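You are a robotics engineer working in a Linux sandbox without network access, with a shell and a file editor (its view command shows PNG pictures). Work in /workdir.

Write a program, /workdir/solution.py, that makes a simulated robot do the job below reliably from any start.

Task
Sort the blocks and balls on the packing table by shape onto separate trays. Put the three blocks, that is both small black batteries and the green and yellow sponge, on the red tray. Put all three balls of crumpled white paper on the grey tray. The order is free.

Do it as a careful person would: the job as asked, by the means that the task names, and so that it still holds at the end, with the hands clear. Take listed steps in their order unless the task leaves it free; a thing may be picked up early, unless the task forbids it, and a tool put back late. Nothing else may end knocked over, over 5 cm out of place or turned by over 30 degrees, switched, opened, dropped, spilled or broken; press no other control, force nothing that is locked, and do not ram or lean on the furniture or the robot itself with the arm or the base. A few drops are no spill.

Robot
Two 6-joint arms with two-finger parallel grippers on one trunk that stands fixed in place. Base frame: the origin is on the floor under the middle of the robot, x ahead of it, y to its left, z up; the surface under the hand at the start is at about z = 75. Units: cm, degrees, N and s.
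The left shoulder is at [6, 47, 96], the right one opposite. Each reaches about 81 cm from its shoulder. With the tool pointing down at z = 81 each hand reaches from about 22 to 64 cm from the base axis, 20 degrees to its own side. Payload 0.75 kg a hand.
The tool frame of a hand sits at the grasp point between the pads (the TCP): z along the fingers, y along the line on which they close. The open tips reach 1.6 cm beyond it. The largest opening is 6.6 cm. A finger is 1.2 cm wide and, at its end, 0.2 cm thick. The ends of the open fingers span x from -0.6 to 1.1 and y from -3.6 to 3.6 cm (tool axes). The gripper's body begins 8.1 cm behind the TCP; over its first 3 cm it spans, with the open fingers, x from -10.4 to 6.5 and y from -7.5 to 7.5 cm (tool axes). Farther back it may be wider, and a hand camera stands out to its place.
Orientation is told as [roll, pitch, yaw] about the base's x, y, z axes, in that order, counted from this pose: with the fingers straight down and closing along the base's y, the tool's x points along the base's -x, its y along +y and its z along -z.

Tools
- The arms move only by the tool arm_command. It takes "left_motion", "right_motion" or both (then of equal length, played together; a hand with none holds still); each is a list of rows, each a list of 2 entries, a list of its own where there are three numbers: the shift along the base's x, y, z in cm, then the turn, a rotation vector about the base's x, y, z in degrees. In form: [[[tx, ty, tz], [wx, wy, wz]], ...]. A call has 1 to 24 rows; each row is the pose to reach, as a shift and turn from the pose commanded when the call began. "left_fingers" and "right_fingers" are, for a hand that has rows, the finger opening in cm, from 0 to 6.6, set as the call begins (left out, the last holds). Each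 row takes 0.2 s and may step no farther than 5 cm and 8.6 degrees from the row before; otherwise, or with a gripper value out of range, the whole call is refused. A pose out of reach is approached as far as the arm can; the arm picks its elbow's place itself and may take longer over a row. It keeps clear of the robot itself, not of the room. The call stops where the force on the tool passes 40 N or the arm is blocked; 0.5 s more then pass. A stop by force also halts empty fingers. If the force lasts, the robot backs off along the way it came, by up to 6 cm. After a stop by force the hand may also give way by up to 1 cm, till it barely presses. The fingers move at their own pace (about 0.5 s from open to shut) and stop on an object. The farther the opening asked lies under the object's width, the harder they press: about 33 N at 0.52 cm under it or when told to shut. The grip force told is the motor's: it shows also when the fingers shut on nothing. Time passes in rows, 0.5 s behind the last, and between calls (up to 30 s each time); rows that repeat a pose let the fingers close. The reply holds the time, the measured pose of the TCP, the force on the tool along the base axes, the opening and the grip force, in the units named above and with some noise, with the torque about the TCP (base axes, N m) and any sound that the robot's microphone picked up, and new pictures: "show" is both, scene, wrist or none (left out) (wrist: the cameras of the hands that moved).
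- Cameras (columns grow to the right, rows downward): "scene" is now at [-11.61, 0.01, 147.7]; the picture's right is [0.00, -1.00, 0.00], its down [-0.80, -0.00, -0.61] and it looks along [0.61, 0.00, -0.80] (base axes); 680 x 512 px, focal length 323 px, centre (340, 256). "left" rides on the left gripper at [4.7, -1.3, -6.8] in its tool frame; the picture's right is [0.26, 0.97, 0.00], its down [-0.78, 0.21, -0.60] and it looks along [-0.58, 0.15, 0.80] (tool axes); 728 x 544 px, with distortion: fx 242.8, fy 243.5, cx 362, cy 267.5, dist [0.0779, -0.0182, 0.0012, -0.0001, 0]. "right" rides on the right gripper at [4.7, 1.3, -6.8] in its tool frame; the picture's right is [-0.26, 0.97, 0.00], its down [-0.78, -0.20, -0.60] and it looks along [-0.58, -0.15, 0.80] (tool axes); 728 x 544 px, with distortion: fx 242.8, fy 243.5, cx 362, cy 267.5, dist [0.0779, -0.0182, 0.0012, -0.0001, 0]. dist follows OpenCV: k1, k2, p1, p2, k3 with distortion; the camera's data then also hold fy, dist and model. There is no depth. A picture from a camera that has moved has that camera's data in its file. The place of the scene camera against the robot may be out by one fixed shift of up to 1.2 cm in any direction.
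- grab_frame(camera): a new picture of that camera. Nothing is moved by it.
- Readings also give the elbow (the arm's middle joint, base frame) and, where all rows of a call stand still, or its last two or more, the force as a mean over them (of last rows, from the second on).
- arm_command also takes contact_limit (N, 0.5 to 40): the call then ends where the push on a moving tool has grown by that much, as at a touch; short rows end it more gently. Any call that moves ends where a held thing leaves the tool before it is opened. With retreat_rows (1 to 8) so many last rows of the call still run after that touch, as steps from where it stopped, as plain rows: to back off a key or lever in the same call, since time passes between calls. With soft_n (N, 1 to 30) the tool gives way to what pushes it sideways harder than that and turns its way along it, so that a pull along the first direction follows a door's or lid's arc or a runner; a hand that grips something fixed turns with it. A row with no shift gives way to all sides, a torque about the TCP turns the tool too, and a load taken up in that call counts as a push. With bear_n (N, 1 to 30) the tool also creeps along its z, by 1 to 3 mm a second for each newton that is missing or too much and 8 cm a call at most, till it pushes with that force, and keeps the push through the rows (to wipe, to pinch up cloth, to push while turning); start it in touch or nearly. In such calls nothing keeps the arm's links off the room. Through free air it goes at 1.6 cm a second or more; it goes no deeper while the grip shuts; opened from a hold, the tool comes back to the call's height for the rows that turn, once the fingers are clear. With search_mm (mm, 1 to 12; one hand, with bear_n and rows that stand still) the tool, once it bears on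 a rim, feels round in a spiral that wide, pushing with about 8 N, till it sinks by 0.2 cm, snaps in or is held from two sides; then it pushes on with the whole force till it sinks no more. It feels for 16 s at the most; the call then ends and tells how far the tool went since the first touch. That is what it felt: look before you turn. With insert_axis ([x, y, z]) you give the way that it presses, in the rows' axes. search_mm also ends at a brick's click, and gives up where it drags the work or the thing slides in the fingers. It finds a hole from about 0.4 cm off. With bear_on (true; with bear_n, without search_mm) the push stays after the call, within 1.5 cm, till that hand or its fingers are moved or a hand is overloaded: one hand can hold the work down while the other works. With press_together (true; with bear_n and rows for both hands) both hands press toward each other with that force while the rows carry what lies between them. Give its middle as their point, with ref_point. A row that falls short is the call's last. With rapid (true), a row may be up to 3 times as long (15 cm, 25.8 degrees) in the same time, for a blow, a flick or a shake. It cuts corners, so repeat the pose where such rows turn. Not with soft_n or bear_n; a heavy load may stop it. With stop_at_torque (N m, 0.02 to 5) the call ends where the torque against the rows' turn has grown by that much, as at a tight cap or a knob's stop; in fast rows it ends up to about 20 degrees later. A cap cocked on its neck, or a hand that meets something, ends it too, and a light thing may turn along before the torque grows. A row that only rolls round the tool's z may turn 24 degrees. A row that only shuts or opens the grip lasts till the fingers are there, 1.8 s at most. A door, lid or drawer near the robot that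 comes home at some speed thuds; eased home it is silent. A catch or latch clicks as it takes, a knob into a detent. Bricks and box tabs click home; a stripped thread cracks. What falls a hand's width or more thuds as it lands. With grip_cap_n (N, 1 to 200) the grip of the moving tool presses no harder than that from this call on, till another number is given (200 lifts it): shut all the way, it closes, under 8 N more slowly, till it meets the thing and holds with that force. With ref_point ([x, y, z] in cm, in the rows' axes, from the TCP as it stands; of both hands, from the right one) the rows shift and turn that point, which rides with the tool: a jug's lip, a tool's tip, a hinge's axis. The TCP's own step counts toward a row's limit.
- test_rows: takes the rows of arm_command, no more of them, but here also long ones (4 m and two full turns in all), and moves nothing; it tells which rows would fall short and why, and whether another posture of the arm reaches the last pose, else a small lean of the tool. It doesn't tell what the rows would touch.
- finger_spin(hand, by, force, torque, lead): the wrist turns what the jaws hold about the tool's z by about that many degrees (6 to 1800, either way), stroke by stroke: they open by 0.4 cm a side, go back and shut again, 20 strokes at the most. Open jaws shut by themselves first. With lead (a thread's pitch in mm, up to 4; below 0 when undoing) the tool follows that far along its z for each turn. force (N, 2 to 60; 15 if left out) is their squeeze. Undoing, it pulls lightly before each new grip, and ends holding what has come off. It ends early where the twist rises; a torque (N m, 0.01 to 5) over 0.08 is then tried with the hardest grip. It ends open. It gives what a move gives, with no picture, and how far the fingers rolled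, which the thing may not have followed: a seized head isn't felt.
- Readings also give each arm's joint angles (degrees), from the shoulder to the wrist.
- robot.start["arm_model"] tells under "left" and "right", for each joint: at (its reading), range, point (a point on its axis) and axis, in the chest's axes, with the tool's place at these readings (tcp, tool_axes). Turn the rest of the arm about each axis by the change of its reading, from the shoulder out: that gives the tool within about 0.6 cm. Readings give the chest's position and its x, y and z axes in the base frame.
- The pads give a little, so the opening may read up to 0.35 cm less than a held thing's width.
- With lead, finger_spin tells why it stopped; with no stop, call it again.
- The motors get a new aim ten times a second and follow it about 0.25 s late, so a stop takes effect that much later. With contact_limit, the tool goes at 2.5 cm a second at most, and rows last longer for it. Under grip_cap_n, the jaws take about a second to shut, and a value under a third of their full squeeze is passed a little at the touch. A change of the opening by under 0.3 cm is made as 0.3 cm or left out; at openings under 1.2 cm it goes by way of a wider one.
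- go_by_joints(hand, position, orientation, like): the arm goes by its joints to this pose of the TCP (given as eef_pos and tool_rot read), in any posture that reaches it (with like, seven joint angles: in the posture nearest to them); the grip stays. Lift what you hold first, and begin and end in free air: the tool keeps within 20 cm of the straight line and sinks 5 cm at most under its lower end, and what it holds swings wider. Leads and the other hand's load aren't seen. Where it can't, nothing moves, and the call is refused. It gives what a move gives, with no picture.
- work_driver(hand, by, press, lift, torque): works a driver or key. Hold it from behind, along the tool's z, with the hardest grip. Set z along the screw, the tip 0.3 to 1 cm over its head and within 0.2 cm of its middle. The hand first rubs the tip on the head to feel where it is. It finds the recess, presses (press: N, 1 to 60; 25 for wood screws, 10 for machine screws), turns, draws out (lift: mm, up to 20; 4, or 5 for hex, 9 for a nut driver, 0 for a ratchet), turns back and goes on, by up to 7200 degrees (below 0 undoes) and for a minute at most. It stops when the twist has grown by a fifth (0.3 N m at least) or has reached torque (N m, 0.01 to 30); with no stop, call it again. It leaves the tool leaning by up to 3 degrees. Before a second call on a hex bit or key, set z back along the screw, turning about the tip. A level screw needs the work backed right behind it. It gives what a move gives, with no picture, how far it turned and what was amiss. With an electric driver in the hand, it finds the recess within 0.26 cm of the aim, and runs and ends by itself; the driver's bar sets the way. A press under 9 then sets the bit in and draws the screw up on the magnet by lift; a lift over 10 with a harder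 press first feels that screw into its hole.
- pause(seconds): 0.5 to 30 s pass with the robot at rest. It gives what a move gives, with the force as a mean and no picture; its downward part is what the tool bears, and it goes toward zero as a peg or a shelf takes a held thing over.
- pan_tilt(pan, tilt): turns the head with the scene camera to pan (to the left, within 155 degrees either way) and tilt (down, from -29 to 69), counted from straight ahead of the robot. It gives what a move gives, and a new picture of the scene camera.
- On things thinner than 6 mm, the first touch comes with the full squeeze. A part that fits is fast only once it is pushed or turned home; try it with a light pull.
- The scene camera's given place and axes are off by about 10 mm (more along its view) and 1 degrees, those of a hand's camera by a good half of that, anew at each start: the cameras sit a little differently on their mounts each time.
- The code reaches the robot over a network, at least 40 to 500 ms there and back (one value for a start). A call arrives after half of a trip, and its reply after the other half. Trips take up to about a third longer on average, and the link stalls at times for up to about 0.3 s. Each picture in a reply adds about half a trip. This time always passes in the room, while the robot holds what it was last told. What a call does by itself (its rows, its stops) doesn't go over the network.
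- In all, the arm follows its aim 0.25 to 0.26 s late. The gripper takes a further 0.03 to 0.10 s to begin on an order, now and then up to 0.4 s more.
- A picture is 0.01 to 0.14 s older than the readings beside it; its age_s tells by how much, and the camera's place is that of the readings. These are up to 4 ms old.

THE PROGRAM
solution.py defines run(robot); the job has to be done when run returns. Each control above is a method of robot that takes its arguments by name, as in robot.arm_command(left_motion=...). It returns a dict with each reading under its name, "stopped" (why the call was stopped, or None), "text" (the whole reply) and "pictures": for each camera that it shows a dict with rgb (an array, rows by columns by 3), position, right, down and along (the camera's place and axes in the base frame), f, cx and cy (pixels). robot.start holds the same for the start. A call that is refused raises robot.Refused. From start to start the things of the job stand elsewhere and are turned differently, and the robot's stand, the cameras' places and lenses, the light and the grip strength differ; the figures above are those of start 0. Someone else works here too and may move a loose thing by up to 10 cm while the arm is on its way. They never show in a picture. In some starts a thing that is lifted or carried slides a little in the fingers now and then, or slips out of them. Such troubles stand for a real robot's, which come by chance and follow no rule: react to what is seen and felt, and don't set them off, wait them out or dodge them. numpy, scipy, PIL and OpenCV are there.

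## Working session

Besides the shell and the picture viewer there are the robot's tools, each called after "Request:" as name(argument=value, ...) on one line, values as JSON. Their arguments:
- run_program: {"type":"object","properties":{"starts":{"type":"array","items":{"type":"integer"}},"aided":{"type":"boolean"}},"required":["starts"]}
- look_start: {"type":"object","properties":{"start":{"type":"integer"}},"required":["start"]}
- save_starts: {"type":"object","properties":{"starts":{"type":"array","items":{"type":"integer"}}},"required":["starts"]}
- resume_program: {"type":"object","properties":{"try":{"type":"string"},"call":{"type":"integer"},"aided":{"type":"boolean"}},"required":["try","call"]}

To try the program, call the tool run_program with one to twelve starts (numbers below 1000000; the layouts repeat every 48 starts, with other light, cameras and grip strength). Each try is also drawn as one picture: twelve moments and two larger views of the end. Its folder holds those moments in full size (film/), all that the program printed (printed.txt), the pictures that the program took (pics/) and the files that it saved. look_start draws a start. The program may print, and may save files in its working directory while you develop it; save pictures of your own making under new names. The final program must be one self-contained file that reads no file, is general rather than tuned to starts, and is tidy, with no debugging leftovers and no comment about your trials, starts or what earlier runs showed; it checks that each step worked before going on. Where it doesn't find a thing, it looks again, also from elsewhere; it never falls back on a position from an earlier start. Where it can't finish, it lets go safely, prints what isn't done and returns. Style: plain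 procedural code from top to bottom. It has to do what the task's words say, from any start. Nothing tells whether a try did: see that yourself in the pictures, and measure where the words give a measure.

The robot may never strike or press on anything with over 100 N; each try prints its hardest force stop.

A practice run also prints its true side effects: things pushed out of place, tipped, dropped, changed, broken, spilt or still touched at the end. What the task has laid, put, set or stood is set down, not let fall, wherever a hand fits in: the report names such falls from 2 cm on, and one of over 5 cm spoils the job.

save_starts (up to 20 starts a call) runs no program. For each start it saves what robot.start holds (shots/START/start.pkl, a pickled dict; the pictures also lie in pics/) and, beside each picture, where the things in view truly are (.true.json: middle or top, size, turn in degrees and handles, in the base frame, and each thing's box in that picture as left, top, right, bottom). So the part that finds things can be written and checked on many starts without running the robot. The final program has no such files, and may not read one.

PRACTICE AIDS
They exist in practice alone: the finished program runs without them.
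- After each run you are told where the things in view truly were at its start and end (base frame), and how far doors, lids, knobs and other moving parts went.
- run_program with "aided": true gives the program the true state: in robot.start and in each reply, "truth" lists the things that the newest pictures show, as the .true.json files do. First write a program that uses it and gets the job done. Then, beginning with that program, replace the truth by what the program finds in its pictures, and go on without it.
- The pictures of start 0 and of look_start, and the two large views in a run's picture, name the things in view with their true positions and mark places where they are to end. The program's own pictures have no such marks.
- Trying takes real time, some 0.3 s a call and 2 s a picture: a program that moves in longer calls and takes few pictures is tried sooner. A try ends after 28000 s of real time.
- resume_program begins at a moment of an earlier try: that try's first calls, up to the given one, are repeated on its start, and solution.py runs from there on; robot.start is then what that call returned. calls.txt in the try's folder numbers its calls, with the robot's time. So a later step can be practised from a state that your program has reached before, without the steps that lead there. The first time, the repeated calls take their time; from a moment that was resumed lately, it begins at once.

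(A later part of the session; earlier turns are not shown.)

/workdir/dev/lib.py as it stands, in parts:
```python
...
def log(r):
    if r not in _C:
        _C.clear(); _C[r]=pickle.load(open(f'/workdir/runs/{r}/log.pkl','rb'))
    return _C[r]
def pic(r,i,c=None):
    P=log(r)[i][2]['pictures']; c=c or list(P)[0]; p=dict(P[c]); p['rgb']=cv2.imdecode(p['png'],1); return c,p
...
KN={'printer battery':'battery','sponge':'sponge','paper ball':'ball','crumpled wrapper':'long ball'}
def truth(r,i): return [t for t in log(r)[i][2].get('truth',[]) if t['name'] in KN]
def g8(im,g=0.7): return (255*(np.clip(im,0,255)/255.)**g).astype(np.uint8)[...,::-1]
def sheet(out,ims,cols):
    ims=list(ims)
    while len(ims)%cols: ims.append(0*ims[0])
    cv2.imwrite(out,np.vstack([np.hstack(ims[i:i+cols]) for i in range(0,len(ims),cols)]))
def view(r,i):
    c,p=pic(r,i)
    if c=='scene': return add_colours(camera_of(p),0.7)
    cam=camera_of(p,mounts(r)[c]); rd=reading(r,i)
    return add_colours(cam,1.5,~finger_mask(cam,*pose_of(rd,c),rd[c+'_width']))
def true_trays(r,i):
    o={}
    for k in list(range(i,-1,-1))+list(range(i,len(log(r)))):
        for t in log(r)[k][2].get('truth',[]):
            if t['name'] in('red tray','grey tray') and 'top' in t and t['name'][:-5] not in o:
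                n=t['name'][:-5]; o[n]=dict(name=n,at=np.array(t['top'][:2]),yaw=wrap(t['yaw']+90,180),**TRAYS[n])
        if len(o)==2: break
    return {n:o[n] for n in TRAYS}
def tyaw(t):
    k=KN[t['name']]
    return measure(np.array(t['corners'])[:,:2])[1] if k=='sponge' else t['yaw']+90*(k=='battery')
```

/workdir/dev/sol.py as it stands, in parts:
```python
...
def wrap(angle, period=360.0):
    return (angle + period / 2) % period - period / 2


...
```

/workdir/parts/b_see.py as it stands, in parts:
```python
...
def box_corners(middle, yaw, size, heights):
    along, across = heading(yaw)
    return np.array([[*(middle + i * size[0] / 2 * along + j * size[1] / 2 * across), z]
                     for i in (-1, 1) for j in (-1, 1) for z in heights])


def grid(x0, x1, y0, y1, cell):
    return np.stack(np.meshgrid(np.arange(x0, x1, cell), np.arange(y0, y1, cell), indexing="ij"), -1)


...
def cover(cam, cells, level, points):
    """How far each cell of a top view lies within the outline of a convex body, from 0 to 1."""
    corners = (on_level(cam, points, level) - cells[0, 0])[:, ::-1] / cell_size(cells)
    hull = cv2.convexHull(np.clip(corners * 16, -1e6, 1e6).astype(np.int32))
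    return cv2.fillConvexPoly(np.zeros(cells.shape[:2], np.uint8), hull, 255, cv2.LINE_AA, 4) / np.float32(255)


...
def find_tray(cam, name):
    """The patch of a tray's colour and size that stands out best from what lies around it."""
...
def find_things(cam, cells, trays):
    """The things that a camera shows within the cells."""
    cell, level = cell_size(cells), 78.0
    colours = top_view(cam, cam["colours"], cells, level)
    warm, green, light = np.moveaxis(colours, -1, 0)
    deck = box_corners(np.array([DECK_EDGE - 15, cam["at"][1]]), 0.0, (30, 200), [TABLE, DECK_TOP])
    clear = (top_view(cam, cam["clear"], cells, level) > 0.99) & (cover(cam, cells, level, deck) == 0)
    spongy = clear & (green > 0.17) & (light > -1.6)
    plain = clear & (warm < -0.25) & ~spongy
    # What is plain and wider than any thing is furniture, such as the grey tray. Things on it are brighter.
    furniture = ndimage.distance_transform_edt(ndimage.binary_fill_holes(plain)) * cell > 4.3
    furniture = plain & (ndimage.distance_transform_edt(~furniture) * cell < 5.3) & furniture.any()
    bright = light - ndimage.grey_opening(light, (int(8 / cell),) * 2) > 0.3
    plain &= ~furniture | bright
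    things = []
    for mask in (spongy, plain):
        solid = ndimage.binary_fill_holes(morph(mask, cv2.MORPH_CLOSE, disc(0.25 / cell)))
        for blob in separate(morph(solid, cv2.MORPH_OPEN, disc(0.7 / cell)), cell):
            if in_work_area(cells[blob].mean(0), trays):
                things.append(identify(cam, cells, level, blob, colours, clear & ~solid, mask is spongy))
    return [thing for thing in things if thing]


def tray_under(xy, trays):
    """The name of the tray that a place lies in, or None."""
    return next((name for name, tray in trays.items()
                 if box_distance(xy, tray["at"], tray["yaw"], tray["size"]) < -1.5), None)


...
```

```bash
cd /workdir; cat parts/c_plan.py; cat dev/build.sh dev/wrap.py dev/lib.py
```

```text
# ---------------------------------------------------------------- planning
# A tool pose is a place, a yaw and a lean: leaning, the fingers point out along the yaw.

def wrap(angle, period=360.0):
    return (angle + period / 2) % period - period / 2


def tool_axes(yaw, lean):
    """The tool's axes as the columns of a matrix (or of an array of them)."""
    yaw, lean = np.broadcast_arrays(yaw, np.radians(lean))
    along, across = (at_height(axis, 0.0) for axis in heading(yaw))
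    fingers = np.sin(lean)[..., None] * along - np.cos(lean)[..., None] * UP
    return np.stack([np.cross(across, fingers), across, fingers], -1)


def bearing(hand, xy):
    """The yaw in which a place lies from a hand's shoulder."""
    offset = np.asarray(xy)[..., :2] - SHOULDER[:2] * [1, HANDS[hand]]
    return np.degrees(np.arctan2(offset[..., 1], offset[..., 0]))


def strain(hand, tcp, yaw, lean):
    """The cost of poses to the arm, infinite near its joints' limits. A stretched arm costs, as the
    friction in its elbow then reads as a force large enough to stop it."""
    wrist = tcp - WRIST * tool_axes(yaw, lean)[..., 2]
    offset = wrist - SHOULDER * [1, HANDS[hand], 1]
    span = np.linalg.norm(offset, axis=-1)
    forearm = np.degrees(np.arcsin(offset[..., 2] / span) - np.arccos(np.minimum(span / ARM_LENGTH, 1)))
    twist = wrap(yaw - bearing(hand, wrist))
    bend = 90 + forearm - lean * np.cos(np.radians(twist))
    fits = (span < REACH) & (span > 16) & (bend > 18) & (bend < 118) & (np.abs(twist) < 150)
    return np.where(fits, (np.maximum(span - EASY_REACH, 0) / 1.5) ** 2, np.inf)


def clearance(points, boxes):
    """The least distance of each set of points (..., n, 3) from the boxes, which stand on the table."""
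    least = np.full(points.shape[:-2], 10.0)
    for middle, yaw, size, top in boxes:
        aside, above = box_distance(points[..., :2], middle, yaw, size), points[..., 2] - top
        gap = np.hypot(np.maximum(aside, 0), np.maximum(above, 0)) + np.minimum(np.maximum(aside, above), 0)
        least = np.minimum(least, gap.min(-1))
    return least


def crowding(gap, wanted):
    """The cost of having less room than wanted."""
    return 4 * np.maximum(wanted - gap, 0) ** 2 + 12 * np.maximum(0.5 - gap, 0)


def finger_points(opening):
    return np.vstack([(FINGER + [0, opening / 2, 0]) * [1, side, 1] for side in (1, -1)])


def placed(points, tcp, yaw, lean):
    return tcp[:, None] + points @ np.swapaxes(tool_axes(yaw, lean), -1, -2)


def footprint(kind, xy, yaw):
    """Points round the foot of a thing at each of the places."""
    angles = np.radians(np.arange(0, 360, 45))
    ring = np.c_[np.cos(angles), np.sin(angles)]
    ring = (ring if "ball" in kind else ring.round()) * KINDS[kind]["size"] / 2
    along, across = heading(yaw)
    return at_height(xy[:, None] + ring[:, :1] * along[:, None] + ring[:, 1:] * across[:, None], TABLE + 1)


def release_opening(kind):
    return min(OPEN, KINDS[kind]["size"][1] + 1.2)


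def thing_box(thing):
    return thing["at"], thing["yaw"], KINDS[thing["kind"]]["size"], KINDS[thing["kind"]]["top"]


def fixed_boxes(trays):
    """The robot's deck and arm bases, the trays' walls, and the stock that stands beside the trays."""
    boxes = [(np.array([DECK_EDGE - 20, 0]), 0.0, (40, 200), DECK_TOP)]
    boxes += [(SHOULDER[:2] * [1, side], 0.0, (17, 17), 100.0) for side in HANDS.values()]
    for tray in trays.values():
        (length, width), (along, across) = tray["size"], heading(tray["yaw"])
        for side in (1, -1):
            boxes.append((tray["at"] + side * along * (length / 2 - 0.25), tray["yaw"], (0.5, width), tray["rim"]))
            boxes.append((tray["at"] + side * across * (width / 2 - 0.25), tray["yaw"], (length, 0.5), tray["rim"]))
    front = max(tray["at"][0] - tray["size"][0] / 2 for tray in trays.values()) + 5
    right = min(tray["at"][1] - tray["size"][1] / 2 for tray in trays.values())
    boxes.append((np.array([front + 20, right - 21]), 0.0, (40, 40), 81.0))
    return boxes


def grip_options(hand, thing, boxes):
    """For each lean, the best yaw to grip a thing with and its cost."""
    turns = np.arange(0, 360, 15 if thing["kind"] == "ball" else 180)
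    yaw, lean = (a.ravel() for a in np.meshgrid(thing["yaw"] + turns, LEANS))
    tcp = np.tile(at_height(thing["at"], GRIP_HEIGHT), (len(yaw), 1))
    back = tcp - LOOK_BACK * tool_axes(yaw, lean)[..., 2]
    cost = (lean / 22) ** 2 + 0.6 * (wrap(yaw - bearing(hand, thing["at"])) / 120) ** 2
    cost += 0.15 * np.sin(np.radians(yaw - thing["yaw"])) ** 2
    cost += crowding(clearance(placed(finger_points(OPEN), tcp, yaw, lean), boxes), 1.1)
    cost += crowding(np.minimum(*(clearance(placed(BODY, at, yaw, lean), boxes) for at in (tcp, back))), 1.8)
    cost += np.max([strain(hand, at, yaw, lean) for at in (tcp, back, at_height(tcp[:, :2], CARRY_HEIGHT))], 0)
    cost, yaw = cost.reshape(len(LEANS), -1), yaw.reshape(len(LEANS), -1)
    return cost.min(1), yaw[np.arange(len(LEANS)), cost.argmin(1)]


def put_options(hand, kind, spots, turns, boxes, room):
    """The ways to set a thing down on the spots, each with the lean that suits it best.
    Returns places, yaws, leans and costs."""
    xy, yaw = np.repeat(spots, len(turns), 0), np.tile(np.array(turns, float), len(spots))
    gap = clearance(footprint(kind, xy, yaw), boxes)
    xy, yaw, gap = xy[gap > 0.4], yaw[gap > 0.4], gap[gap > 0.4]
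    leans = LEANS[LEANS >= 0]
    cost = strain(hand, at_height(xy, CARRY_HEIGHT)[:, None], yaw[:, None], leans) + (leans / 22) ** 2 + (leans / 32) ** 8
    lean, cost = leans[cost.argmin(1)], cost.min(1)
    xy, yaw, lean, gap, cost = (a[np.isfinite(cost)] for a in (xy, yaw, lean, gap, cost))
    tcp = at_height(xy, GRIP_HEIGHT + TRAY_FLOOR)
    cost += crowding(gap, room) * 0.6
    cost += 0.3 * (wrap(yaw - bearing(hand, xy)) / 90) ** 2
    cost += crowding(clearance(placed(finger_points(release_opening(kind)), tcp, yaw, lean), boxes), 1.2) * 0.6
    cost += crowding(clearance(placed(BODY, tcp, yaw, lean), boxes), 1.3)
    return xy, yaw, lean, cost


def match_leans(kind, grip_cost, put_lean):
    """A thing comes down tilted by the change of the lean. For each put, the cheapest grip."""
    tilt = np.abs(put_lean[:, None] - LEANS)
    scale, most = (40, 40) if kind == "ball" else (11, 16)
    cost = np.where(tilt <= most, grip_cost + (tilt / scale) ** 2, np.inf)
    return cost.min(1), cost.argmin(1)


def transfers(thing, tray, boxes, puts):
    """The cheapest ways for a thing into its tray, about one for each spot. Where "via" is set,
    the thing has to be laid out for the hand first."""
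    kind = thing["kind"]
    grips = {hand: grip_options(hand, thing, boxes) for hand in HANDS}
    via = min(HANDS, key=lambda hand: grips[hand][0].min())
    best = {}
    for hand, (grip_cost, grip_yaw) in grips.items():
        xy, yaw, lean, cost = puts[hand, kind]
        if not len(xy):
            continue
        direct, index = match_leans(kind, grip_cost, lean)
        relayed = match_leans(kind, (LEANS / 22) ** 2, lean)[0] + grips[via][0].min() + RELAY_COST
        relayed += 3 * RELAY_COST * thing.get("relayed", 0)
        total = cost + np.minimum(direct, relayed)
        for i in np.argsort(total)[:np.sum(total < TOO_COSTLY)]:
            key = (hand, *np.round(xy[i] / 1.5), round(yaw[i] / 40))
            best.setdefault(key, {"thing": thing, "hand": hand, "cost": total[i],
                                  "via": via if relayed[i] < direct[i] else None,
                                  "grip": (grip_yaw[index[i]], LEANS[index[i]]),
                                  "put": (xy[i], yaw[i], lean[i]), "floor": TRAY_FLOOR})
    return sorted(best.values(), key=lambda way: way["cost"])[:220]


def hindrance(first, second):
    """The cost of how near each of the first ways' thing and fingers come to each of the second's thing."""
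    (xy, yaw, lean), (other_xy, other_yaw, _) = (map(np.array, zip(*(way["put"] for way in ways)))
                                                 for ways in (first, second))
    kind, size = first[0]["thing"]["kind"], KINDS[second[0]["thing"]["kind"]]["size"]
    fingers = finger_points(release_opening(kind))
    fingers = placed(fingers[fingers[:, 2] > -1], at_height(xy, GRIP_HEIGHT), yaw, lean)
    feet = np.concatenate([footprint(kind, xy, yaw), at_height(xy, TABLE)[:, None]], 1)
    gaps = [box_distance(points[:, None, :, :2], other_xy[:, None], other_yaw[:, None], size).min(-1)
            for points in (feet, fingers)]
    return 0.3 * crowding(gaps[0], 1.8) + 0.3 * crowding(gaps[1], 1.2)


def share_tray(options):
    """One way for each thing, such that all of them fit the tray together at the least cost."""
    count = len(options)
    total = np.zeros([1] * count, np.float32)
    for i, ways in enumerate(options):
        costs = np.array([way["cost"] for way in ways], np.float32)
        total = total + np.expand_dims(costs, [k for k in range(count) if k != i])
    for i, j in itertools.combinations(range(count), 2):
        pair = (hindrance(options[i], options[j]) + hindrance(options[j], options[i]).T).astype(np.float32)
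        total += np.expand_dims(pair, [k for k in range(count) if k not in (i, j)])
    return [ways[i] for ways, i in zip(options, np.unravel_index(total.argmin(), total.shape))]


def relay(way, boxes):
    """A transfer that lays the thing on free table, lined up for the hand that takes it on."""
    thing, giver, taker = way["thing"], way["via"], way["hand"]
    spots = grid(27, 43, -24, 25, 1.5).reshape(-1, 2)
    spots = spots[strain(taker, at_height(spots, CARRY_HEIGHT), bearing(taker, spots), 8.0) == 0]
    xy, yaw, lean, cost = put_options(giver, thing["kind"], spots, np.arange(-180, 180, 15), boxes, 3.0)
    if not len(xy):
        return None
    grip_cost, grip_yaw = grip_options(giver, thing, boxes)
    direct, index = match_leans(thing["kind"], grip_cost, lean)
    askew = wrap(yaw - bearing(taker, xy), 180)
    next_tcp, next_lean = at_height(xy, GRIP_HEIGHT), max(way["put"][2] - 6, 0.0)
    cost = cost + direct + (askew / 30) ** 2
    cost += crowding(clearance(placed(BODY, next_tcp, bearing(taker, xy) + askew, next_lean), boxes), 2.5)
    i = cost.argmin()
    if cost[i] > TOO_COSTLY:
        return None
    return {"thing": thing, "hand": giver, "cost": cost[i], "via": giver,
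            "grip": (grip_yaw[index[i]], LEANS[index[i]]), "put": (xy[i], yaw[i], lean[i]), "floor": 0.0}


def plan(todo, done, trays, fixed):
    """The next transfer, or None."""
    def boxes_without(thing):
        return fixed + [thing_box(other) for other in todo + done if other is not thing]

    chosen = []
    for name, tray in trays.items():
        things = [thing for thing in todo if KINDS[thing["kind"]]["tray"] == name][:PER_TRAY]
        along, across = heading(tray["yaw"])
        local = grid(-tray["size"][0] / 2 + 3, 5, -tray["size"][1] / 2 + 3, tray["size"][1] / 2 - 2.9, 0.7)
        spots = (tray["at"] + local[..., :1] * along + local[..., 1:] * across).reshape(-1, 2)
        boxes = fixed + [thing_box(other) for other in done]
        puts = {(hand, kind): put_options(hand, kind, spots, tray["yaw"] - side * np.arange(-15, 91, 15), boxes, 2.2)
                for hand, side in HANDS.items() for kind in {thing["kind"] for thing in things}}
        options = [transfers(thing, tray, boxes_without(thing), puts) for thing in things]
        if any(options):
            chosen += share_tray([ways for ways in options if ways])
    for way in sorted(chosen, key=lambda way: (way["thing"].get("failed", 0), way["via"] is not None, way["cost"])):
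        way = relay(way, boxes_without(way["thing"])) if way["via"] else way
        if way:
            return way
    return None

cd /workdir; cat parts/0_head.py parts/a_camera.py parts/b_see.py parts/c_plan.py parts/d_move.py > dev/sol.py
cp dev/sol.py solution.py; [ "$1" = final ] || cat dev/wrap.py >> solution.py; python3 -m py_compile solution.py


# ---- development logging
import pickle as _pickle, traceback as _tb
_run=run; _LOG=[]; _TXT=[]
def _say(*a): _TXT.append(' '.join(str(x) for x in a))
def _r(v,n=1): return np.round(np.array(v,float),n).tolist()
class _Robot:
    def __init__(s,r): s._r=r; s.start=r.start; s.Refused=r.Refused; s.n=0; s.last=r.start; s._keep('start',{},r.start)
    def _keep(s,name,k,rep):
        d={a:b for a,b in rep.items() if a not in('pictures',)}
        d['pictures']={c:{**{a:b for a,b in p.items() if a!='rgb'},'png':cv2.imencode('.png',p['rgb'])[1]} for c,p in rep.get('pictures',{}).items()}
        _LOG.append((name,k,d))
    def __getattr__(s,name):
        def f(**k):
            rep=getattr(s._r,name)(**k); s.n+=1; s._keep(name,k,rep)
            if name=='arm_command':
                h='left' if 'left_motion' in k else 'right'; m=k[h+'_motion']
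                _say(f'  #{len(_LOG)-1}',h[0],len(m),_r(m[-1][0]),{a:b for a,b in k.items() if 'motion' not in a} or '','->',_r(rep[h+'_eef_pos'],2),'F',_r(rep[h+'_wrist_force'],0),'w',rep[h+'_width'],rep[h+'_grasp_force'],rep['stopped'] or '',[l for l in rep['text'].split('\n') if 'sound' in l.lower() or 'heard' in l.lower()] or '')
            else: _say(f'  #{len(_LOG)-1}',name,k)
            return rep
        return f
def _th(t): return t and f"{t['kind']}{_r(t['at'],2)}y{t['yaw']:.0f} {t.get('length',0):.1f}x{t.get('width',0):.1f} b{t.get('boxy',0):.1f} h{t.get('hidden',0):.2f}"
def _hook(name,fmt):
    g=globals()[name]
    def f(*a,**k):
        o=g(*a,**k); _say(name.upper(),fmt(o,a)); return o
    globals()[name]=f
_hook('plan',lambda w,a:w and f"{_th(w['thing'])} {w['hand']} via={w['via']} cost {w['cost']:.1f} grip {_r(w['grip'])} put {_r(w['put'][0])} {_r(w['put'][1:])}")
_hook('sight',lambda t,a:_th(t))
_hook('survey',lambda o,a:(o[0] and {n:_r([*t['at'],t['yaw']]) for n,t in o[0].items()},len(o[1]),[_th(t) for t in o[2]]))
_hook('fit_mount',lambda o,a:(_r(o[0],2),round(o[1],2)))
_hook('align_scene',lambda o,a:(o,_r(a[0]['scene_shift'],2),_r(a[0]['bias']['left'],2)))
_hook('home_in',lambda o,a:o and (_r(o[0],2),_r(o[1:])))
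_hook('take',lambda o,a:o); _hook('set_down',lambda o,a:o)
def run(robot):
    try: _run(_Robot(robot))
    except Exception: _say(_tb.format_exc()); print(_tb.format_exc()[-600:])
    _pickle.dump(_LOG,open('log.pkl','wb')); open('trace.txt','w').write('\n'.join(_TXT)+'\n')
import sys,pickle,glob,json,time
for f in ('0_head','d_move','a_camera','b_see','c_plan'): exec(open(f'/workdir/parts/{f}.py').read())
np.set_printoptions(suppress=True,linewidth=200,precision=2)
_C={}
def log(r):
    if r not in _C:
        _C.clear(); _C[r]=pickle.load(open(f'/workdir/runs/{r}/log.pkl','rb'))
    return _C[r]
def pic(r,i,c=None):
    P=log(r)[i][2]['pictures']; c=c or list(P)[0]; p=dict(P[c]); p['rgb']=cv2.imdecode(p['png'],1); return c,p
def reading(r,i):
    return next(log(r)[k][2] for k in range(i,-1,-1) if 'left_eef_pos' in log(r)[k][2])
_M={}
def mounts(r):
    if r not in _M:
        _M[r]={}
        for h in HANDS:
            ii=[i for i,(n,k,d) in enumerate(log(r)) if h in d['pictures'] and reading(r,i)[h+'_width']>6.5][:4]
            if not ii: continue
            _M[r][h]=fit_mount(pic(r,ii[-1],h)[1],*pose_of(reading(r,ii[-1]),h),np.mean([log_brightness(pic(r,i,h)[1]) for i in ii],0))[0]
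    return _M[r]
class Fake:
    def __init__(s,c,p): s.c,s.p=c,p
    def grab_frame(s,camera): return {'pictures':{s.c:s.p}}
def view0(r,i):
    c,p=pic(r,i)
    if c=='scene': return add_colours(camera_of(p),0.7)
    job={'robot':Fake(c,p),'reply':reading(r,i),'mount':mounts(r),'frames':{c:[0]*9}}
    return hand_view(job,c)
KN={'printer battery':'battery','sponge':'sponge','paper ball':'ball','crumpled wrapper':'long ball'}
def truth(r,i): return [t for t in log(r)[i][2].get('truth',[]) if t['name'] in KN]
def g8(im,g=0.7): return (255*(np.clip(im,0,255)/255.)**g).astype(np.uint8)[...,::-1]
def sheet(out,ims,cols):
    ims=list(ims)
    while len(ims)%cols: ims.append(0*ims[0])
    cv2.imwrite(out,np.vstack([np.hstack(ims[i:i+cols]) for i in range(0,len(ims),cols)]))
def view(r,i):
    c,p=pic(r,i)
    if c=='scene': return add_colours(camera_of(p),0.7)
    cam=camera_of(p,mounts(r)[c]); rd=reading(r,i)
    return add_colours(cam,1.5,~finger_mask(cam,*pose_of(rd,c),rd[c+'_width']))
def true_trays(r,i):
    o={}
    for k in list(range(i,-1,-1))+list(range(i,len(log(r)))):
        for t in log(r)[k][2].get('truth',[]):
            if t['name'] in('red tray','grey tray') and 'top' in t and t['name'][:-5] not in o:
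                n=t['name'][:-5]; o[n]=dict(name=n,at=np.array(t['top'][:2]),yaw=wrap(t['yaw']+90,180),**TRAYS[n])
        if len(o)==2: break
    return {n:o[n] for n in TRAYS}
def tyaw(t):
    k=KN[t['name']]
    return measure(np.array(t['corners'])[:,:2])[1] if k=='sponge' else t['yaw']+90*(k=='battery')
```

```bash
cd /workdir; cat parts/d_move.py
```

```text
# ---------------------------------------------------------------- moving
# "job" holds the robot, its last readings and what has been learnt about this start.

def pose_of(reply, hand):
    turn = Rotation.from_euler("xyz", reply[hand + "_tool_rot"], degrees=True).as_matrix()
    return np.array(reply[hand + "_eef_pos"], float), turn @ DOWN


def position(job, hand):
    return pose_of(job["reply"], hand)[0]


def command(job, hand, rows, fingers=None, **options):
    """Plays rows and returns why they were stopped, if they were."""
    if fingers is not None:
        options[hand + "_fingers"] = float(fingers)
    job["reply"] = job["robot"].arm_command(**{hand + "_motion": rows}, **options)
    return job["reply"]["stopped"]


def move(job, hand, goal, yaw, lean, step=4.0, **options):
    """Goes straight to a pose, turning the way round that the wrist allows. The rows count from
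    the commanded pose, so a move by the measured error also takes up the joints' lag."""
    start, axes = pose_of(job["reply"], hand)
    old_yaw = np.degrees(np.arctan2(-axes[0, 1], axes[1, 1]))
    old_lean = np.degrees(np.arctan2(axes[:2, 2] @ heading(old_yaw)[0], -axes[2, 2]))
    old_yaw, yaw = (bearing(hand, at) + wrap(angle - bearing(hand, at)) for at, angle in ((start, old_yaw), (goal, yaw)))
    rest = Rotation.from_matrix(axes @ tool_axes(old_yaw, old_lean).T).as_rotvec()
    turn = np.hypot(yaw - old_yaw, lean - old_lean) + np.degrees(np.linalg.norm(rest))
    count = int(np.ceil(max(np.linalg.norm(goal - start) / step, turn / min(8.0, 4 * step), 1)))
    share = np.linspace(0, 1, count + 1)
    places = start + share[:, None] * (goal - start)
    turns = Rotation.from_rotvec((1 - share[:, None]) * rest) * Rotation.from_matrix(
        tool_axes(old_yaw + share * (yaw - old_yaw), old_lean + share * (lean - old_lean)))
    for first in range(0, count, 20):
        rows = [[(places[i] - places[first]).tolist(), (turns[i] * turns[first].inv()).as_rotvec(degrees=True).tolist()]
                for i in range(first + 1, min(first + 20, count) + 1)]
        stopped = command(job, hand, rows, **options)
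        if stopped:
            return stopped
    return None


def settle(job, hand, goal, yaw, lean, across=0.3, tries=4, step=1.0):
    """Nudges the hand until it reads close to the pose, above all across the fingers."""
    for _ in range(tries):
        error = goal - position(job, hand)
        if abs(error[:2] @ heading(yaw)[1]) < across and np.linalg.norm(error) < 0.5:
            break
        stopped = move(job, hand, goal, yaw, lean, step)
        if stopped:
            return stopped
    return None


def sink(job, hand, goal, yaw, lean, way=UP):
    """Lowers the hand along a way to the goal, a centimetre at a time, unless something bears it.
    Friction hides a touch in the force alone, so a hand that stalls tells it. Returns the height left."""
    moving, held = False, holds(job, hand)
    for _ in range(16):
        left = position(job, hand)[2] - goal[2]
        if left < 0.25 or holds(job, hand) != held:
            break
        asked = min(left, 1.0)
        move(job, hand, goal + (left - asked) * way / way[2], yaw, lean, 0.5)
        stalled = left - (position(job, hand)[2] - goal[2]) < 0.45 * asked
        if job["reply"][hand + "_wrist_force"][2] > (11 if stalled and moving else 20):
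            break
        moving = moving or not stalled
    return position(job, hand)[2] - goal[2]


def set_fingers(job, hand, opening, rows=3, **options):
    command(job, hand, [[[0, 0, 0], [0, 0, 0]]] * rows, opening, **options)


def rise(job, hand, height, step=2.0):
    """Goes straight up to a height, if below it."""
    climb = height - position(job, hand)[2]
    if climb <= 0:
        return None
    count = int(np.ceil(climb / step))
    return command(job, hand, [[[0, 0, climb * (i + 1) / count], [0, 0, 0]] for i in range(count)])


def park(job, hand):
    """Takes an empty hand up and aside, out of the scene camera's view of the work."""
    goal = np.array([33.0, 52.0 * HANDS[hand], 103.0])
    if np.linalg.norm(goal - position(job, hand)) > 4:
        rise(job, hand, CARRY_HEIGHT + 3)
        if position(job, hand)[0] > 42:
            here = position(job, hand)
            move(job, hand, np.array([38.0, here[1] + 8 * HANDS[hand], 95.0]), bearing(hand, here), 5.0)
        move(job, hand, goal, 0.0, 0.0, fingers=OPEN)


def holds(job, hand):
    return job["reply"][hand + "_width"] > 1.0


# ---------------------------------------------------------------- looking

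def scene_view(job):
    picture = job["robot"].grab_frame(camera="scene")["pictures"]["scene"]
    cam = camera_of(picture)
    cam["at"][:2] += job["scene_shift"]
    return add_colours(cam, 0.7)


def log_brightness(picture):
    return np.log(cv2.GaussianBlur(picture["rgb"].astype(np.float32).mean(2), (0, 0), 1.0) + 8)


def hand_view(job, hand):
    """A picture by the camera of an open hand, with the fingers masked. The first pictures are
    averaged, which leaves the fingers sharp and tells how the camera sits."""
    picture = job["robot"].grab_frame(camera=hand)["pictures"][hand]
    tcp, axes = pose_of(job["reply"], hand)
    frames = job["frames"][hand]
    if len(frames) < 4:
        frames.append(log_brightness(picture))
        job["mount"][hand] = fit_mount(picture, tcp, axes, np.mean(frames, 0))[0]
    cam = camera_of(picture, job["mount"][hand])
    height, width = picture["rgb"].shape[:2]
    fingers = np.zeros((height, width), np.uint8)
    for outline in np.split(finger_outline(cam, tcp, axes)[0], 2):
        side = 0 if outline[0, 0] < outline[-1, 0] + 0 * width and outline[:, 0].mean() < tcp_column(cam, tcp) else width
        foot = outline[-1] + 4 * (outline[-1] - outline[-8])
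        polygon = np.vstack([outline, foot, (side, height + 200), (side, outline[0, 1] - 25)])
        cv2.fillPoly(fingers, [polygon.round().astype(np.int32)], 1)
    return add_colours(cam, 1.5, ~morph(fingers, cv2.MORPH_DILATE, disc(3)))


def tcp_column(cam, tcp):
    return project(cam, tcp)[0]


def survey(job):
    """Looks at the table with the scene camera. Returns the trays, the obstacles and the things."""
    cam = scene_view(job)
    trays = {name: find_tray(cam, name) for name in TRAYS}
    if not all(trays.values()):
        return None, [], []
    fixed = fixed_boxes(trays) + [box for tray in trays.values() for box in find_overhangs(cam, tray)]
    return trays, fixed, [thing for thing in find_things(cam, grid(12, 90, -66, 66, 0.25), trays) if in_work_area(thing, trays)]


def tray_under(thing, trays):
    """The name of the tray that a thing lies in, or None."""
    for name, tray in trays.items():
        if box_distance(thing["at"], tray["at"], tray["yaw"], tray["size"]) < -1.5:
            return name
    return None


def in_work_area(thing, trays):
    front = max(tray["at"][0] - tray["size"][0] / 2 for tray in trays.values())
    x, y = thing["at"]
    return (DECK_EDGE < x < front + 2 and abs(y) < 57) or tray_under(thing, trays) is not None


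def align_scene(job, tray):
    """The scene camera is centimetres off. Each hand looks at its near corner of the red tray from
    close by, which tells the shift between what that camera shows and where this hand goes."""
    shifts = {}
    for hand, side in HANDS.items():
        along, across = heading(tray["yaw"])
        corner = tray["at"] - along * tray["size"][0] / 2 + side * across * tray["size"][1] / 2
        yaw = bearing(hand, corner)
        poses = ((at_height(corner - short * heading(yaw)[0], CARRY_HEIGHT), lean)
                 for short in range(0, 30, 2) for lean in (0.0, 5.0, 10.0))
        goal, lean = next(pose for pose in poses if strain(hand, pose[0], yaw, pose[1]) < 0.5)
        move(job, hand, goal + [0, 0, 7], yaw, lean)
        hand_view(job, hand)
        move(job, hand, goal, yaw, lean, 2.0)
        cam = hand_view(job, hand)
        seen, agreed = fit_tray(cam, "red", tray["at"], tray["yaw"], corner, 0.5)
        if agreed > 8:
            along, across = heading(seen["yaw"])
            shift = seen["at"] - along * tray["size"][0] / 2 + side * across * tray["size"][1] / 2 - corner
            if np.linalg.norm(shift) < 7:
                shifts[hand] = shift
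        park(job, hand)
    if shifts:
        mean = np.mean(list(shifts.values()), 0)
        job["scene_shift"] = job["scene_shift"] + mean
        job["bias"] = {hand: shifts.get(hand, mean) - mean for hand in HANDS}
    return bool(shifts)


def sight(job, hand, thing, trays, within):
    """The thing as the hand's camera shows it now, or None if no such thing is near its place."""
    x, y = thing["at"]
    seen = find_things(hand_view(job, hand), grid(x - 18, x + 18, y - 18, y + 18, 0.08), trays)

    def remoteness(other):
        return np.linalg.norm(other["at"] - thing["at"]) + 2.5 * (other["kind"] != thing["kind"])

    seen = [other for other in seen if remoteness(other) < within and in_work_area(other, trays)]
    return min(seen, key=remoteness, default=None)


# ---------------------------------------------------------------- handling

def home_in(job, way, trays):
    """Brings the open fingers right over the thing by the hand's camera. Returns the grip's pose,
    or None with the thing updated if it is not as planned, and marked as gone if it is not there."""
    hand, thing = way["hand"], way["thing"]
    yaw, lean = way["grip"]
    near = (KINDS[thing["kind"]]["top"] + 2.9 - GRIP_HEIGHT) / np.cos(np.radians(lean))
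    sightings = []
    for back, within in ((LOOK_BACK, 7.0), (near, 2.4)):
        grip = at_height(thing["at"], GRIP_HEIGHT)
        goal = grip - back * tool_axes(yaw, lean)[:, 2]
        if back == LOOK_BACK:
            rise(job, hand, CARRY_HEIGHT + 3)
            move(job, hand, goal + [0, 0, 3], yaw, lean, fingers=OPEN)
        if move(job, hand, goal, yaw, lean, 1.5) or settle(job, hand, goal, yaw, lean, 0.3, 2):
            return None
        seen = sight(job, hand, thing, trays, within if back == LOOK_BACK else 5.0)
        if seen is None:
            thing["gone"] = True
            return None
        turn = 0.0 if seen["kind"] == "ball" else wrap(seen["yaw"] - yaw, 180)
        changed = np.linalg.norm(seen["at"] - thing["at"]) > 2.5 or abs(turn) > 20 or seen["kind"] != thing["kind"]
        thing.update(seen)
        if changed:
            return None
        yaw += turn
        sightings.append(seen["at"])
    # The hand's true tilt differs from its reading, so the place drifts as the hand comes nearer.
    across = heading(yaw)[1]
    drift = np.clip((sightings[1] - sightings[0]) @ across, -0.6, 0.6) * 2.5 / (LOOK_BACK - near)
    return at_height(thing["at"] + drift * across, GRIP_HEIGHT), yaw, lean, near


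def take(job, way, grip, yaw, lean, near):
    """Lowers the fingers round the thing, grips and lifts it. Returns the height it was gripped at, or None."""
    hand, kind = way["hand"], way["thing"]["kind"]
    axis = tool_axes(yaw, lean)[:, 2]
    tight = 0.12 if kind == "sponge" else 0.25
    settle(job, hand, grip - (near - 0.4) * axis, yaw, lean, tight, 5, 0.5)
    if sink(job, hand, grip, yaw, lean, -axis) < 0.8:
        set_fingers(job, hand, 0.0, 6, grip_cap_n=KINDS[kind]["grip"])
        height = position(job, hand)[2]
        if holds(job, hand) and not rise(job, hand, CARRY_HEIGHT + 0.8, 1.5) and holds(job, hand):
            return height
        set_fingers(job, hand, OPEN)
    return None


def set_down(job, way, gripped_at, trays):
    """Carries the held thing to its place and lowers it until it touches. Returns whether it got there."""
    hand, kind = way["hand"], way["thing"]["kind"]
    xy, yaw, lean = way["put"]
    xy = xy + job["bias"][hand]
    if way["floor"]:
        front = min(tray["at"][0] - tray["size"][0] / 2 for tray in trays.values()) - 4
        move(job, hand, np.array([min(front, xy[0]), xy[1], CARRY_HEIGHT]), yaw, lean, 3.0)
        dev_look(job, hand, "stage")
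    hover = at_height(xy, CARRY_HEIGHT - 0.7)
    if holds(job, hand):
        move(job, hand, hover, yaw, lean, 2.0)
        dev_look(job, hand, "hover")
    if holds(job, hand):
        sink(job, hand, at_height(xy, gripped_at + way["floor"] - 0.3), yaw, lean)
        dev_look(job, hand, "down")
    if not holds(job, hand):
        return False
    set_fingers(job, hand, max(release_opening(kind), min(OPEN, job["reply"][hand + "_width"] + 1.2)))
    rise(job, hand, CARRY_HEIGHT, 1.0)
    return True


def transfer_one(job, todo, done, trays, fixed):
    """Plans and carries out one transfer. Returns False if no thing can be reached."""
    for _ in range(4):
        way = plan(todo, done, trays, fixed)
        if way is None:
            return False
        hand = way["hand"]
        park(job, "left" if hand == "right" else "right")
        grip = home_in(job, way, trays)
        if grip or way["thing"].get("gone"):
            break
    if grip:
        way["grip"] = grip[1:3]
        gripped_at = take(job, way, *grip)
        if gripped_at is not None and set_down(job, way, gripped_at, trays) and way["floor"]:
            job["placed"].append({"kind": way["thing"]["kind"], "at": way["put"][0], "yaw": way["put"][1]})
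    park(job, hand)
    return True


def run(robot):
    job = {"robot": robot, "reply": robot.start, "scene_shift": np.zeros(2), "mount": {}, "placed": [],
           "bias": {hand: np.zeros(2) for hand in HANDS},
           "frames": {hand: [log_brightness(robot.start["pictures"][hand])] for hand in HANDS}}
    for hand in HANDS:
        park(job, hand)
    robot.pan_tilt(pan=0, tilt=54)
    trays, fixed, things = survey(job)
    align_scene(job, trays["red"])
    for _ in range(10):
        trays, fixed, things = survey(job)
        todo = [thing for thing in things if tray_under(thing, trays) is None]
        if not todo or not transfer_one(job, todo, job["placed"], trays, fixed):
            break


def dev_look(job, hand, tag):
    r = job["robot"].grab_frame(camera=hand)
    t = position(job, hand)
    near = sorted((x for x in r.get("truth", []) if "centre" in x), key=lambda x: np.linalg.norm(np.array(x["centre"]) - t))[:1]
    _say("LOOK", tag, [(x.get("name"), _r(np.array(x["centre"]) - t, 2), x.get("foot_top_z"), x.get("tilt")) for x in near])
```

View /workdir/start0/pics/000_scene.png

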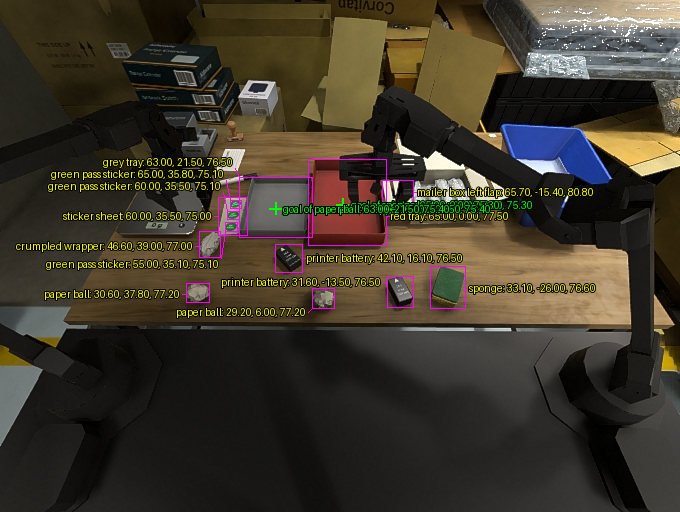

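```bash
cd /workdir; cat dev/e1.py; echo ------; cat dev/t4.py; echo -----; cat dev/pics.py; ls runs; ls runs/008_start2 | head -20
```

```text
"""scene evaluation on logs: tray errors, thing errors, misses; collects features"""
exec(open('/workdir/dev/lib.py').read())
F=[]
for r in sys.argv[1:]:
    ii=[k for k,(n,_,d) in enumerate(log(r)) if 'scene' in d['pictures'] and n=='grab_frame']
    for j,i in enumerate(ii):
        cam=view(r,i); T=true_trays(r,i); t0=time.time(); trays={n:find_tray(cam,n) for n in TRAYS}
        if not all(trays.values()): print(r,i,'NO TRAY'); continue
        th=find_things(cam,grid(12,90,-66,66,0.25),trays); sh=np.mean([trays[n]['at']-T[n]['at'] for n in T],0)
        o=[];E=[]; used=set()
        for t in truth(r,i):
            c=np.array(t['centre'][:2]); m=min(th,key=lambda a:np.linalg.norm(a['at']-sh-c),default=None); k=KN[t['name']]
            if m is None or np.linalg.norm(m['at']-sh-c)>3.5: o.append(f"MISS {k}{t['centre']}"); continue
            used.add(id(m))
            if 'feat' in m: F.append((r,i,k,tray_under(c,T),m['feat']))
            if m['kind']!=k: o.append(f"{k}{c}->{m['kind']}")
            f=m.get('fits',{}).get(k,m); e=f['at']-sh-c; ey=0 if k=='ball' else wrap(f['yaw']-tyaw(t),180); E.append(e)
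            if np.linalg.norm(e)>1.5 or abs(ey)>12: o.append(f"{k}{c} e{e} y{ey:.0f}")
        o+=[f"EXTRA {m['kind']}{m['at']}" for m in th if id(m) not in used]
        if j==0: print(r,i,*[f"{n} {trays[n]['at']-T[n]['at']} {trays[n]['yaw']-T[n]['yaw']:.1f}" for n in T],'things-trays',np.mean(E,0),np.std(E,0),f'{time.time()-t0:.1f}s')
        if o: print('   ',i,*o)
pickle.dump(F,open('/tmp/F_scene.pkl','wb'))
------
import sys,json,pickle,time; sys.path.insert(0,'dev')
for f in ('0_head','a_camera','b_see','c_plan'): exec(open(f'parts/{f}.py').read())
np.set_printoptions(suppress=True,linewidth=200)
def layout(s):
    T=json.load(open(f'shots/{s}/pics/000_scene.true.json'))['things']; trays={};todo=[]
    for t in T:
        n=t['name']
        if 'top' in t and 'tray' in n: trays[n[:-5]]=dict(name=n[:-5],at=np.array(t['top'][:2]),yaw=wrap(t['yaw']+90,180),**TRAYS[n[:-5]])
        k={'printer battery':'battery','sponge':'sponge','paper ball':'ball','crumpled wrapper':'long ball'}.get(n)
        if k: todo.append(dict(kind=k,at=np.array(t['centre'][:2]),yaw=measure(np.array(t['corners'])[:,:2])[1] if k=='sponge' else t['yaw']+90*(k=='battery')))
    g=trays['grey']['at']
    return trays,todo,[(np.array([g[0]+2.7,g[1]-37.2]),0.,(17,7),81.)]
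if __name__=='__main__':
  for s in map(int,sys.argv[1:]):
    trays,todo,flap=layout(s); done=[]; fixed=fixed_boxes(trays)+flap; o=[]; t0=time.time()
    for i in range(12):
        if not todo: break
        w=plan(todo,done,trays,fixed)
        if not w: o.append('STUCK'); break
        th=w['thing']; todo=[t for t in todo if t is not th]; new=dict(kind=th['kind'],at=w['put'][0],yaw=w['put'][1])
        g=clearance(footprint(th['kind'],new['at'][None],np.array([new['yaw']])),fixed+[thing_box(t) for t in done])[0]
        o.append(f"{th['kind'][:3]}{w['hand'][0].upper()}{'*' if w['via'] else ''} {w['grip'][1]:.0f}>{w['put'][2]:.0f} c{w['cost']:.1f} g{g:.1f}")
        if w['via']: new['relayed']=th.get('relayed',0)+1; todo.append(new)
        else: done.append(new)
    print(s,' | '.join(o),f'{time.time()-t0:.0f}s',flush=True)
-----
"""pics.py out cols scale run:idx ...   montage of logged pictures"""
import sys,pickle,cv2,numpy as np,glob
out,cols,sc=sys.argv[1],int(sys.argv[2]),float(sys.argv[3]); ims=[]; C={}
for a in sys.argv[4:]:
    r,ii=a.split(':')
    if r not in C: C[r]=pickle.load(open(f'runs/{r}/log.pkl','rb'))
    for i in ii.split(','):
        p=list(C[r][int(i)][2]['pictures'].values())[0]; im=cv2.imdecode(p['png'],1)[...,::-1]
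        im=(255*(im/255.)**0.7).astype(np.uint8); im=cv2.resize(im,(int(728*sc),int(544*sc)),interpolation=cv2.INTER_AREA)
        cv2.putText(im,f'{r}:{i}',(3,12),0,0.4,(0,255,255),1); ims.append(im)
while len(ims)%cols: ims.append(0*ims[0])
cv2.imwrite(out,np.vstack([np.hstack(ims[i:i+cols]) for i in range(0,len(ims),cols)]))
004_start0
005_start1
005_start10
005_start2
005_start7
006_start3
007_start2
008_start2
008_start4
008_start5
008_start6
009_start2
010_start2
011_start2
012_start5
013_start5
calls.txt
film
film.png
log.pkl
pics
printed.txt
solution.py
trace.txt
```

```bash
cd /workdir; cat > dev/v3.py <<'EOF'
exec(open('/workdir/dev/lib.py').read())
ims=[]
for r in ['008_start2','008_start4','008_start5','008_start6']:
    ii=[k for k,(n,_,d) in enumerate(log(r)) if 'scene' in d['pictures'] and n=='grab_frame']
    print(r,ii)
    p=pic(r,ii[-1])[1]
    im=g8(p['rgb'][130:330,170:450]); ims.append(cv2.resize(im,None,fx=2.5,fy=2.5,interpolation=cv2.INTER_CUBIC))
sheet('/tmp/a.png',ims,2)
EOF
python3 dev/v3.py
```

```text
008_start2 [5, 20, 56, 89, 125, 159, 192, 223]
008_start4 [4, 19, 54, 92, 139, 171, 214, 248]
008_start5 [4, 19, 62, 111, 155, 200, 249, 281, 293, 306, 339]
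008_start6 [4, 19, 54, 93, 134, 182, 218, 236, 253, 270, 314]
```

View /tmp/a.png

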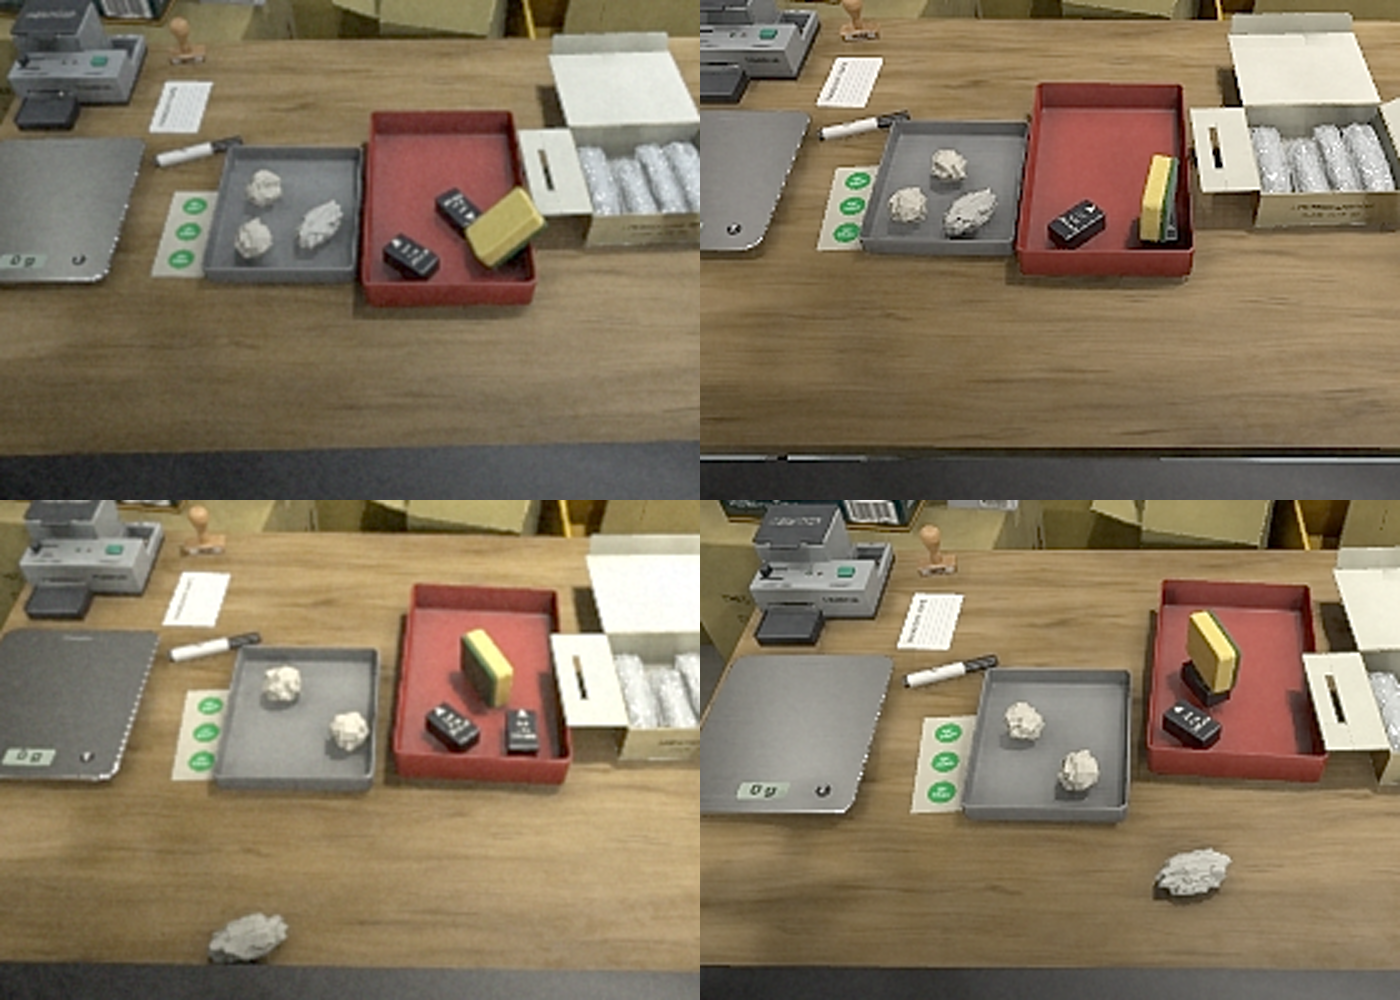

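```bash
cd /workdir; python3 - <<'EOF'
import re
s=open('parts/b_see.py').read()
old=s[s.index("    # What is plain and wider than any thing is furniture"):s.index("    things = []\n    for mask in (spongy, plain):")]
new='''    # The grey tray, and whatever else is plain and wider than any thing, is furniture.
    # Things on it stand out by their brightness.
    grey = trays["grey"]
    furniture = ndimage.distance_transform_edt(ndimage.binary_fill_holes(plain)) * cell > 4.3
    furniture = (ndimage.distance_transform_edt(~furniture) * cell < 5.3) & furniture.any()
    furniture |= cover(cam, cells, level, box_corners(grey["at"], grey["yaw"], np.add(grey["size"], 2), [TABLE, grey["top"]])) > 0
    shade = np.clip(128 + 40 * np.where(clear, light, 0), 0, 255).astype(np.uint8)
    contrast = (shade - cv2.medianBlur(shade, 2 * int(8 / cell) + 1).astype(float)) / 40
    plain &= ~furniture | (contrast > 0.25) | (contrast < -1.1)
'''
s=s.replace(old,new)
open('parts/b_see.py','w').write(s)
EOF
cat > dev/e1.py <<'EOF'
"""scene evaluation on logs: tray errors, thing errors, misses; collects features"""
exec(open('/workdir/dev/lib.py').read())
F=[]
for r in sys.argv[1:]:
    ii=[k for k,(n,_,d) in enumerate(log(r)) if 'scene' in d['pictures'] and n=='grab_frame']
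    seen=set()
    for j,i in enumerate(ii):
        cam=view(r,i); T=true_trays(r,i); t0=time.time(); trays={n:find_tray(cam,n) for n in TRAYS}
        if not all(trays.values()): print(r,i,'NO TRAY'); continue
        th=find_things(cam,grid(12,90,-66,66,0.25),trays); sh=np.mean([trays[n]['at']-T[n]['at'] for n in T],0)
        o=[];E=[]; used=set()
        for t in truth(r,i):
            c=np.array(t['centre'][:2]); m=min(th,key=lambda a:np.linalg.norm(a['at']-sh-c),default=None); k=KN[t['name']]
            if m is None or np.linalg.norm(m['at']-sh-c)>3.5: o.append(f"MISS {k}{np.round(t['centre'])}"); continue
            used.add(id(m))
            if 'feat' in m: F.append((r,i,k,tray_under(c,T),m['feat']))
            if m['kind']!=k: o.append(f"{k}{c.round()}->{m['kind']}")
            f=m.get('fits',{}).get(k,m); e=f['at']-sh-c; ey=0 if k=='ball' else wrap(f['yaw']-tyaw(t),180); E.append(e)
            if np.linalg.norm(e)>2 or abs(ey)>15: o.append(f"{k}{c.round()} e{e.round()} y{round(ey,-1):.0f}")
        o+=[f"EXTRA {m['kind']}{m['at'].round()}" for m in th if id(m) not in used]
        if j==0: print(r,i,*[f"{n} {(trays[n]['at']-T[n]['at']).round(1)} {trays[n]['yaw']-T[n]['yaw']:.1f}" for n in T],'things-trays',np.mean(E,0).round(1),np.std(E,0).round(1),f'{time.time()-t0:.1f}s')
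        o=[x for x in o if x not in seen]; seen|=set(o)
        if o: print('   ',i,*o)
pickle.dump(F,open('/tmp/F_scene.pkl','wb'))
EOF
python3 dev/e1.py 007_start2 008_start2 008_start4 008_start5 008_start6
```

```text
007_start2 5 red [0.8 2.8] 1.1 grey [0.4 3.1] -0.6 things-trays [ 0.3 -1.4] [0.4 0.3] 0.7s
    5 EXTRA ball[47. 45.]
    56 EXTRA ball[48. 15.]
    86 EXTRA battery[48. 15.]
    115 long ball[55. 12.]->ball
    143 sponge[51. -1.]->ball
008_start2 5 red [0.8 2.8] 1.1 grey [0.4 3.1] -0.6 things-trays [ 0.3 -1.4] [0.4 0.3] 0.7s
    5 EXTRA ball[47. 45.]
    56 EXTRA battery[48. 15.]
    125 long ball[54. 12.]->ball
    192 sponge[46. -9.] e[ 3. -1.] y0
    223 sponge[ 51. -13.] e[ 3. -1.] y30
008_start4 4 red [-2.3  2.2] -1.0 grey [-2.1  2.3] -1.9 things-trays [ 1.8 -0.3] [0.2 0.5] 0.6s
    4 long ball[46. 25.] e[ 2. -1.] y-10 ball[44. 46.] e[ 2. -1.] y0
    54 ball[58. 26.] e[ 2. -1.] y0
    92 ball[66. 22.] e[ 2. -1.] y0
    139 EXTRA ball[52. 18.]
    171 EXTRA battery[52. 17.]
    214 long ball[57. 19.]->ball
    248 MISS battery[54. -7. 77.] MISS sponge[55. -6. 82.]
008_start5 4 red [-2.7 -0.8] -1.1 grey [-1.5 -1.2] -3.5 things-trays [1.3 0.2] [0.5 0.7] 0.9s
    62 ball[54. 10.] e[ 2. -1.] y0
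    111 ball[62. 21.] e[ 2. -1.] y0
    249 MISS sponge[64. -7. 79.]
008_start6 4 red [-0.6 -1.8] -1.4 grey [-0.4 -1.5] -3.1 things-trays [-0.1 -0.2] [0.2 0.2] 0.8s
    4 EXTRA ball[42. 36.]
    218 MISS battery[63. -9. 77.] MISS sponge[64. -9. 82.]
    236 EXTRA sponge[ 68. -12.]
    253 EXTRA sponge[ 69. -12.]
```

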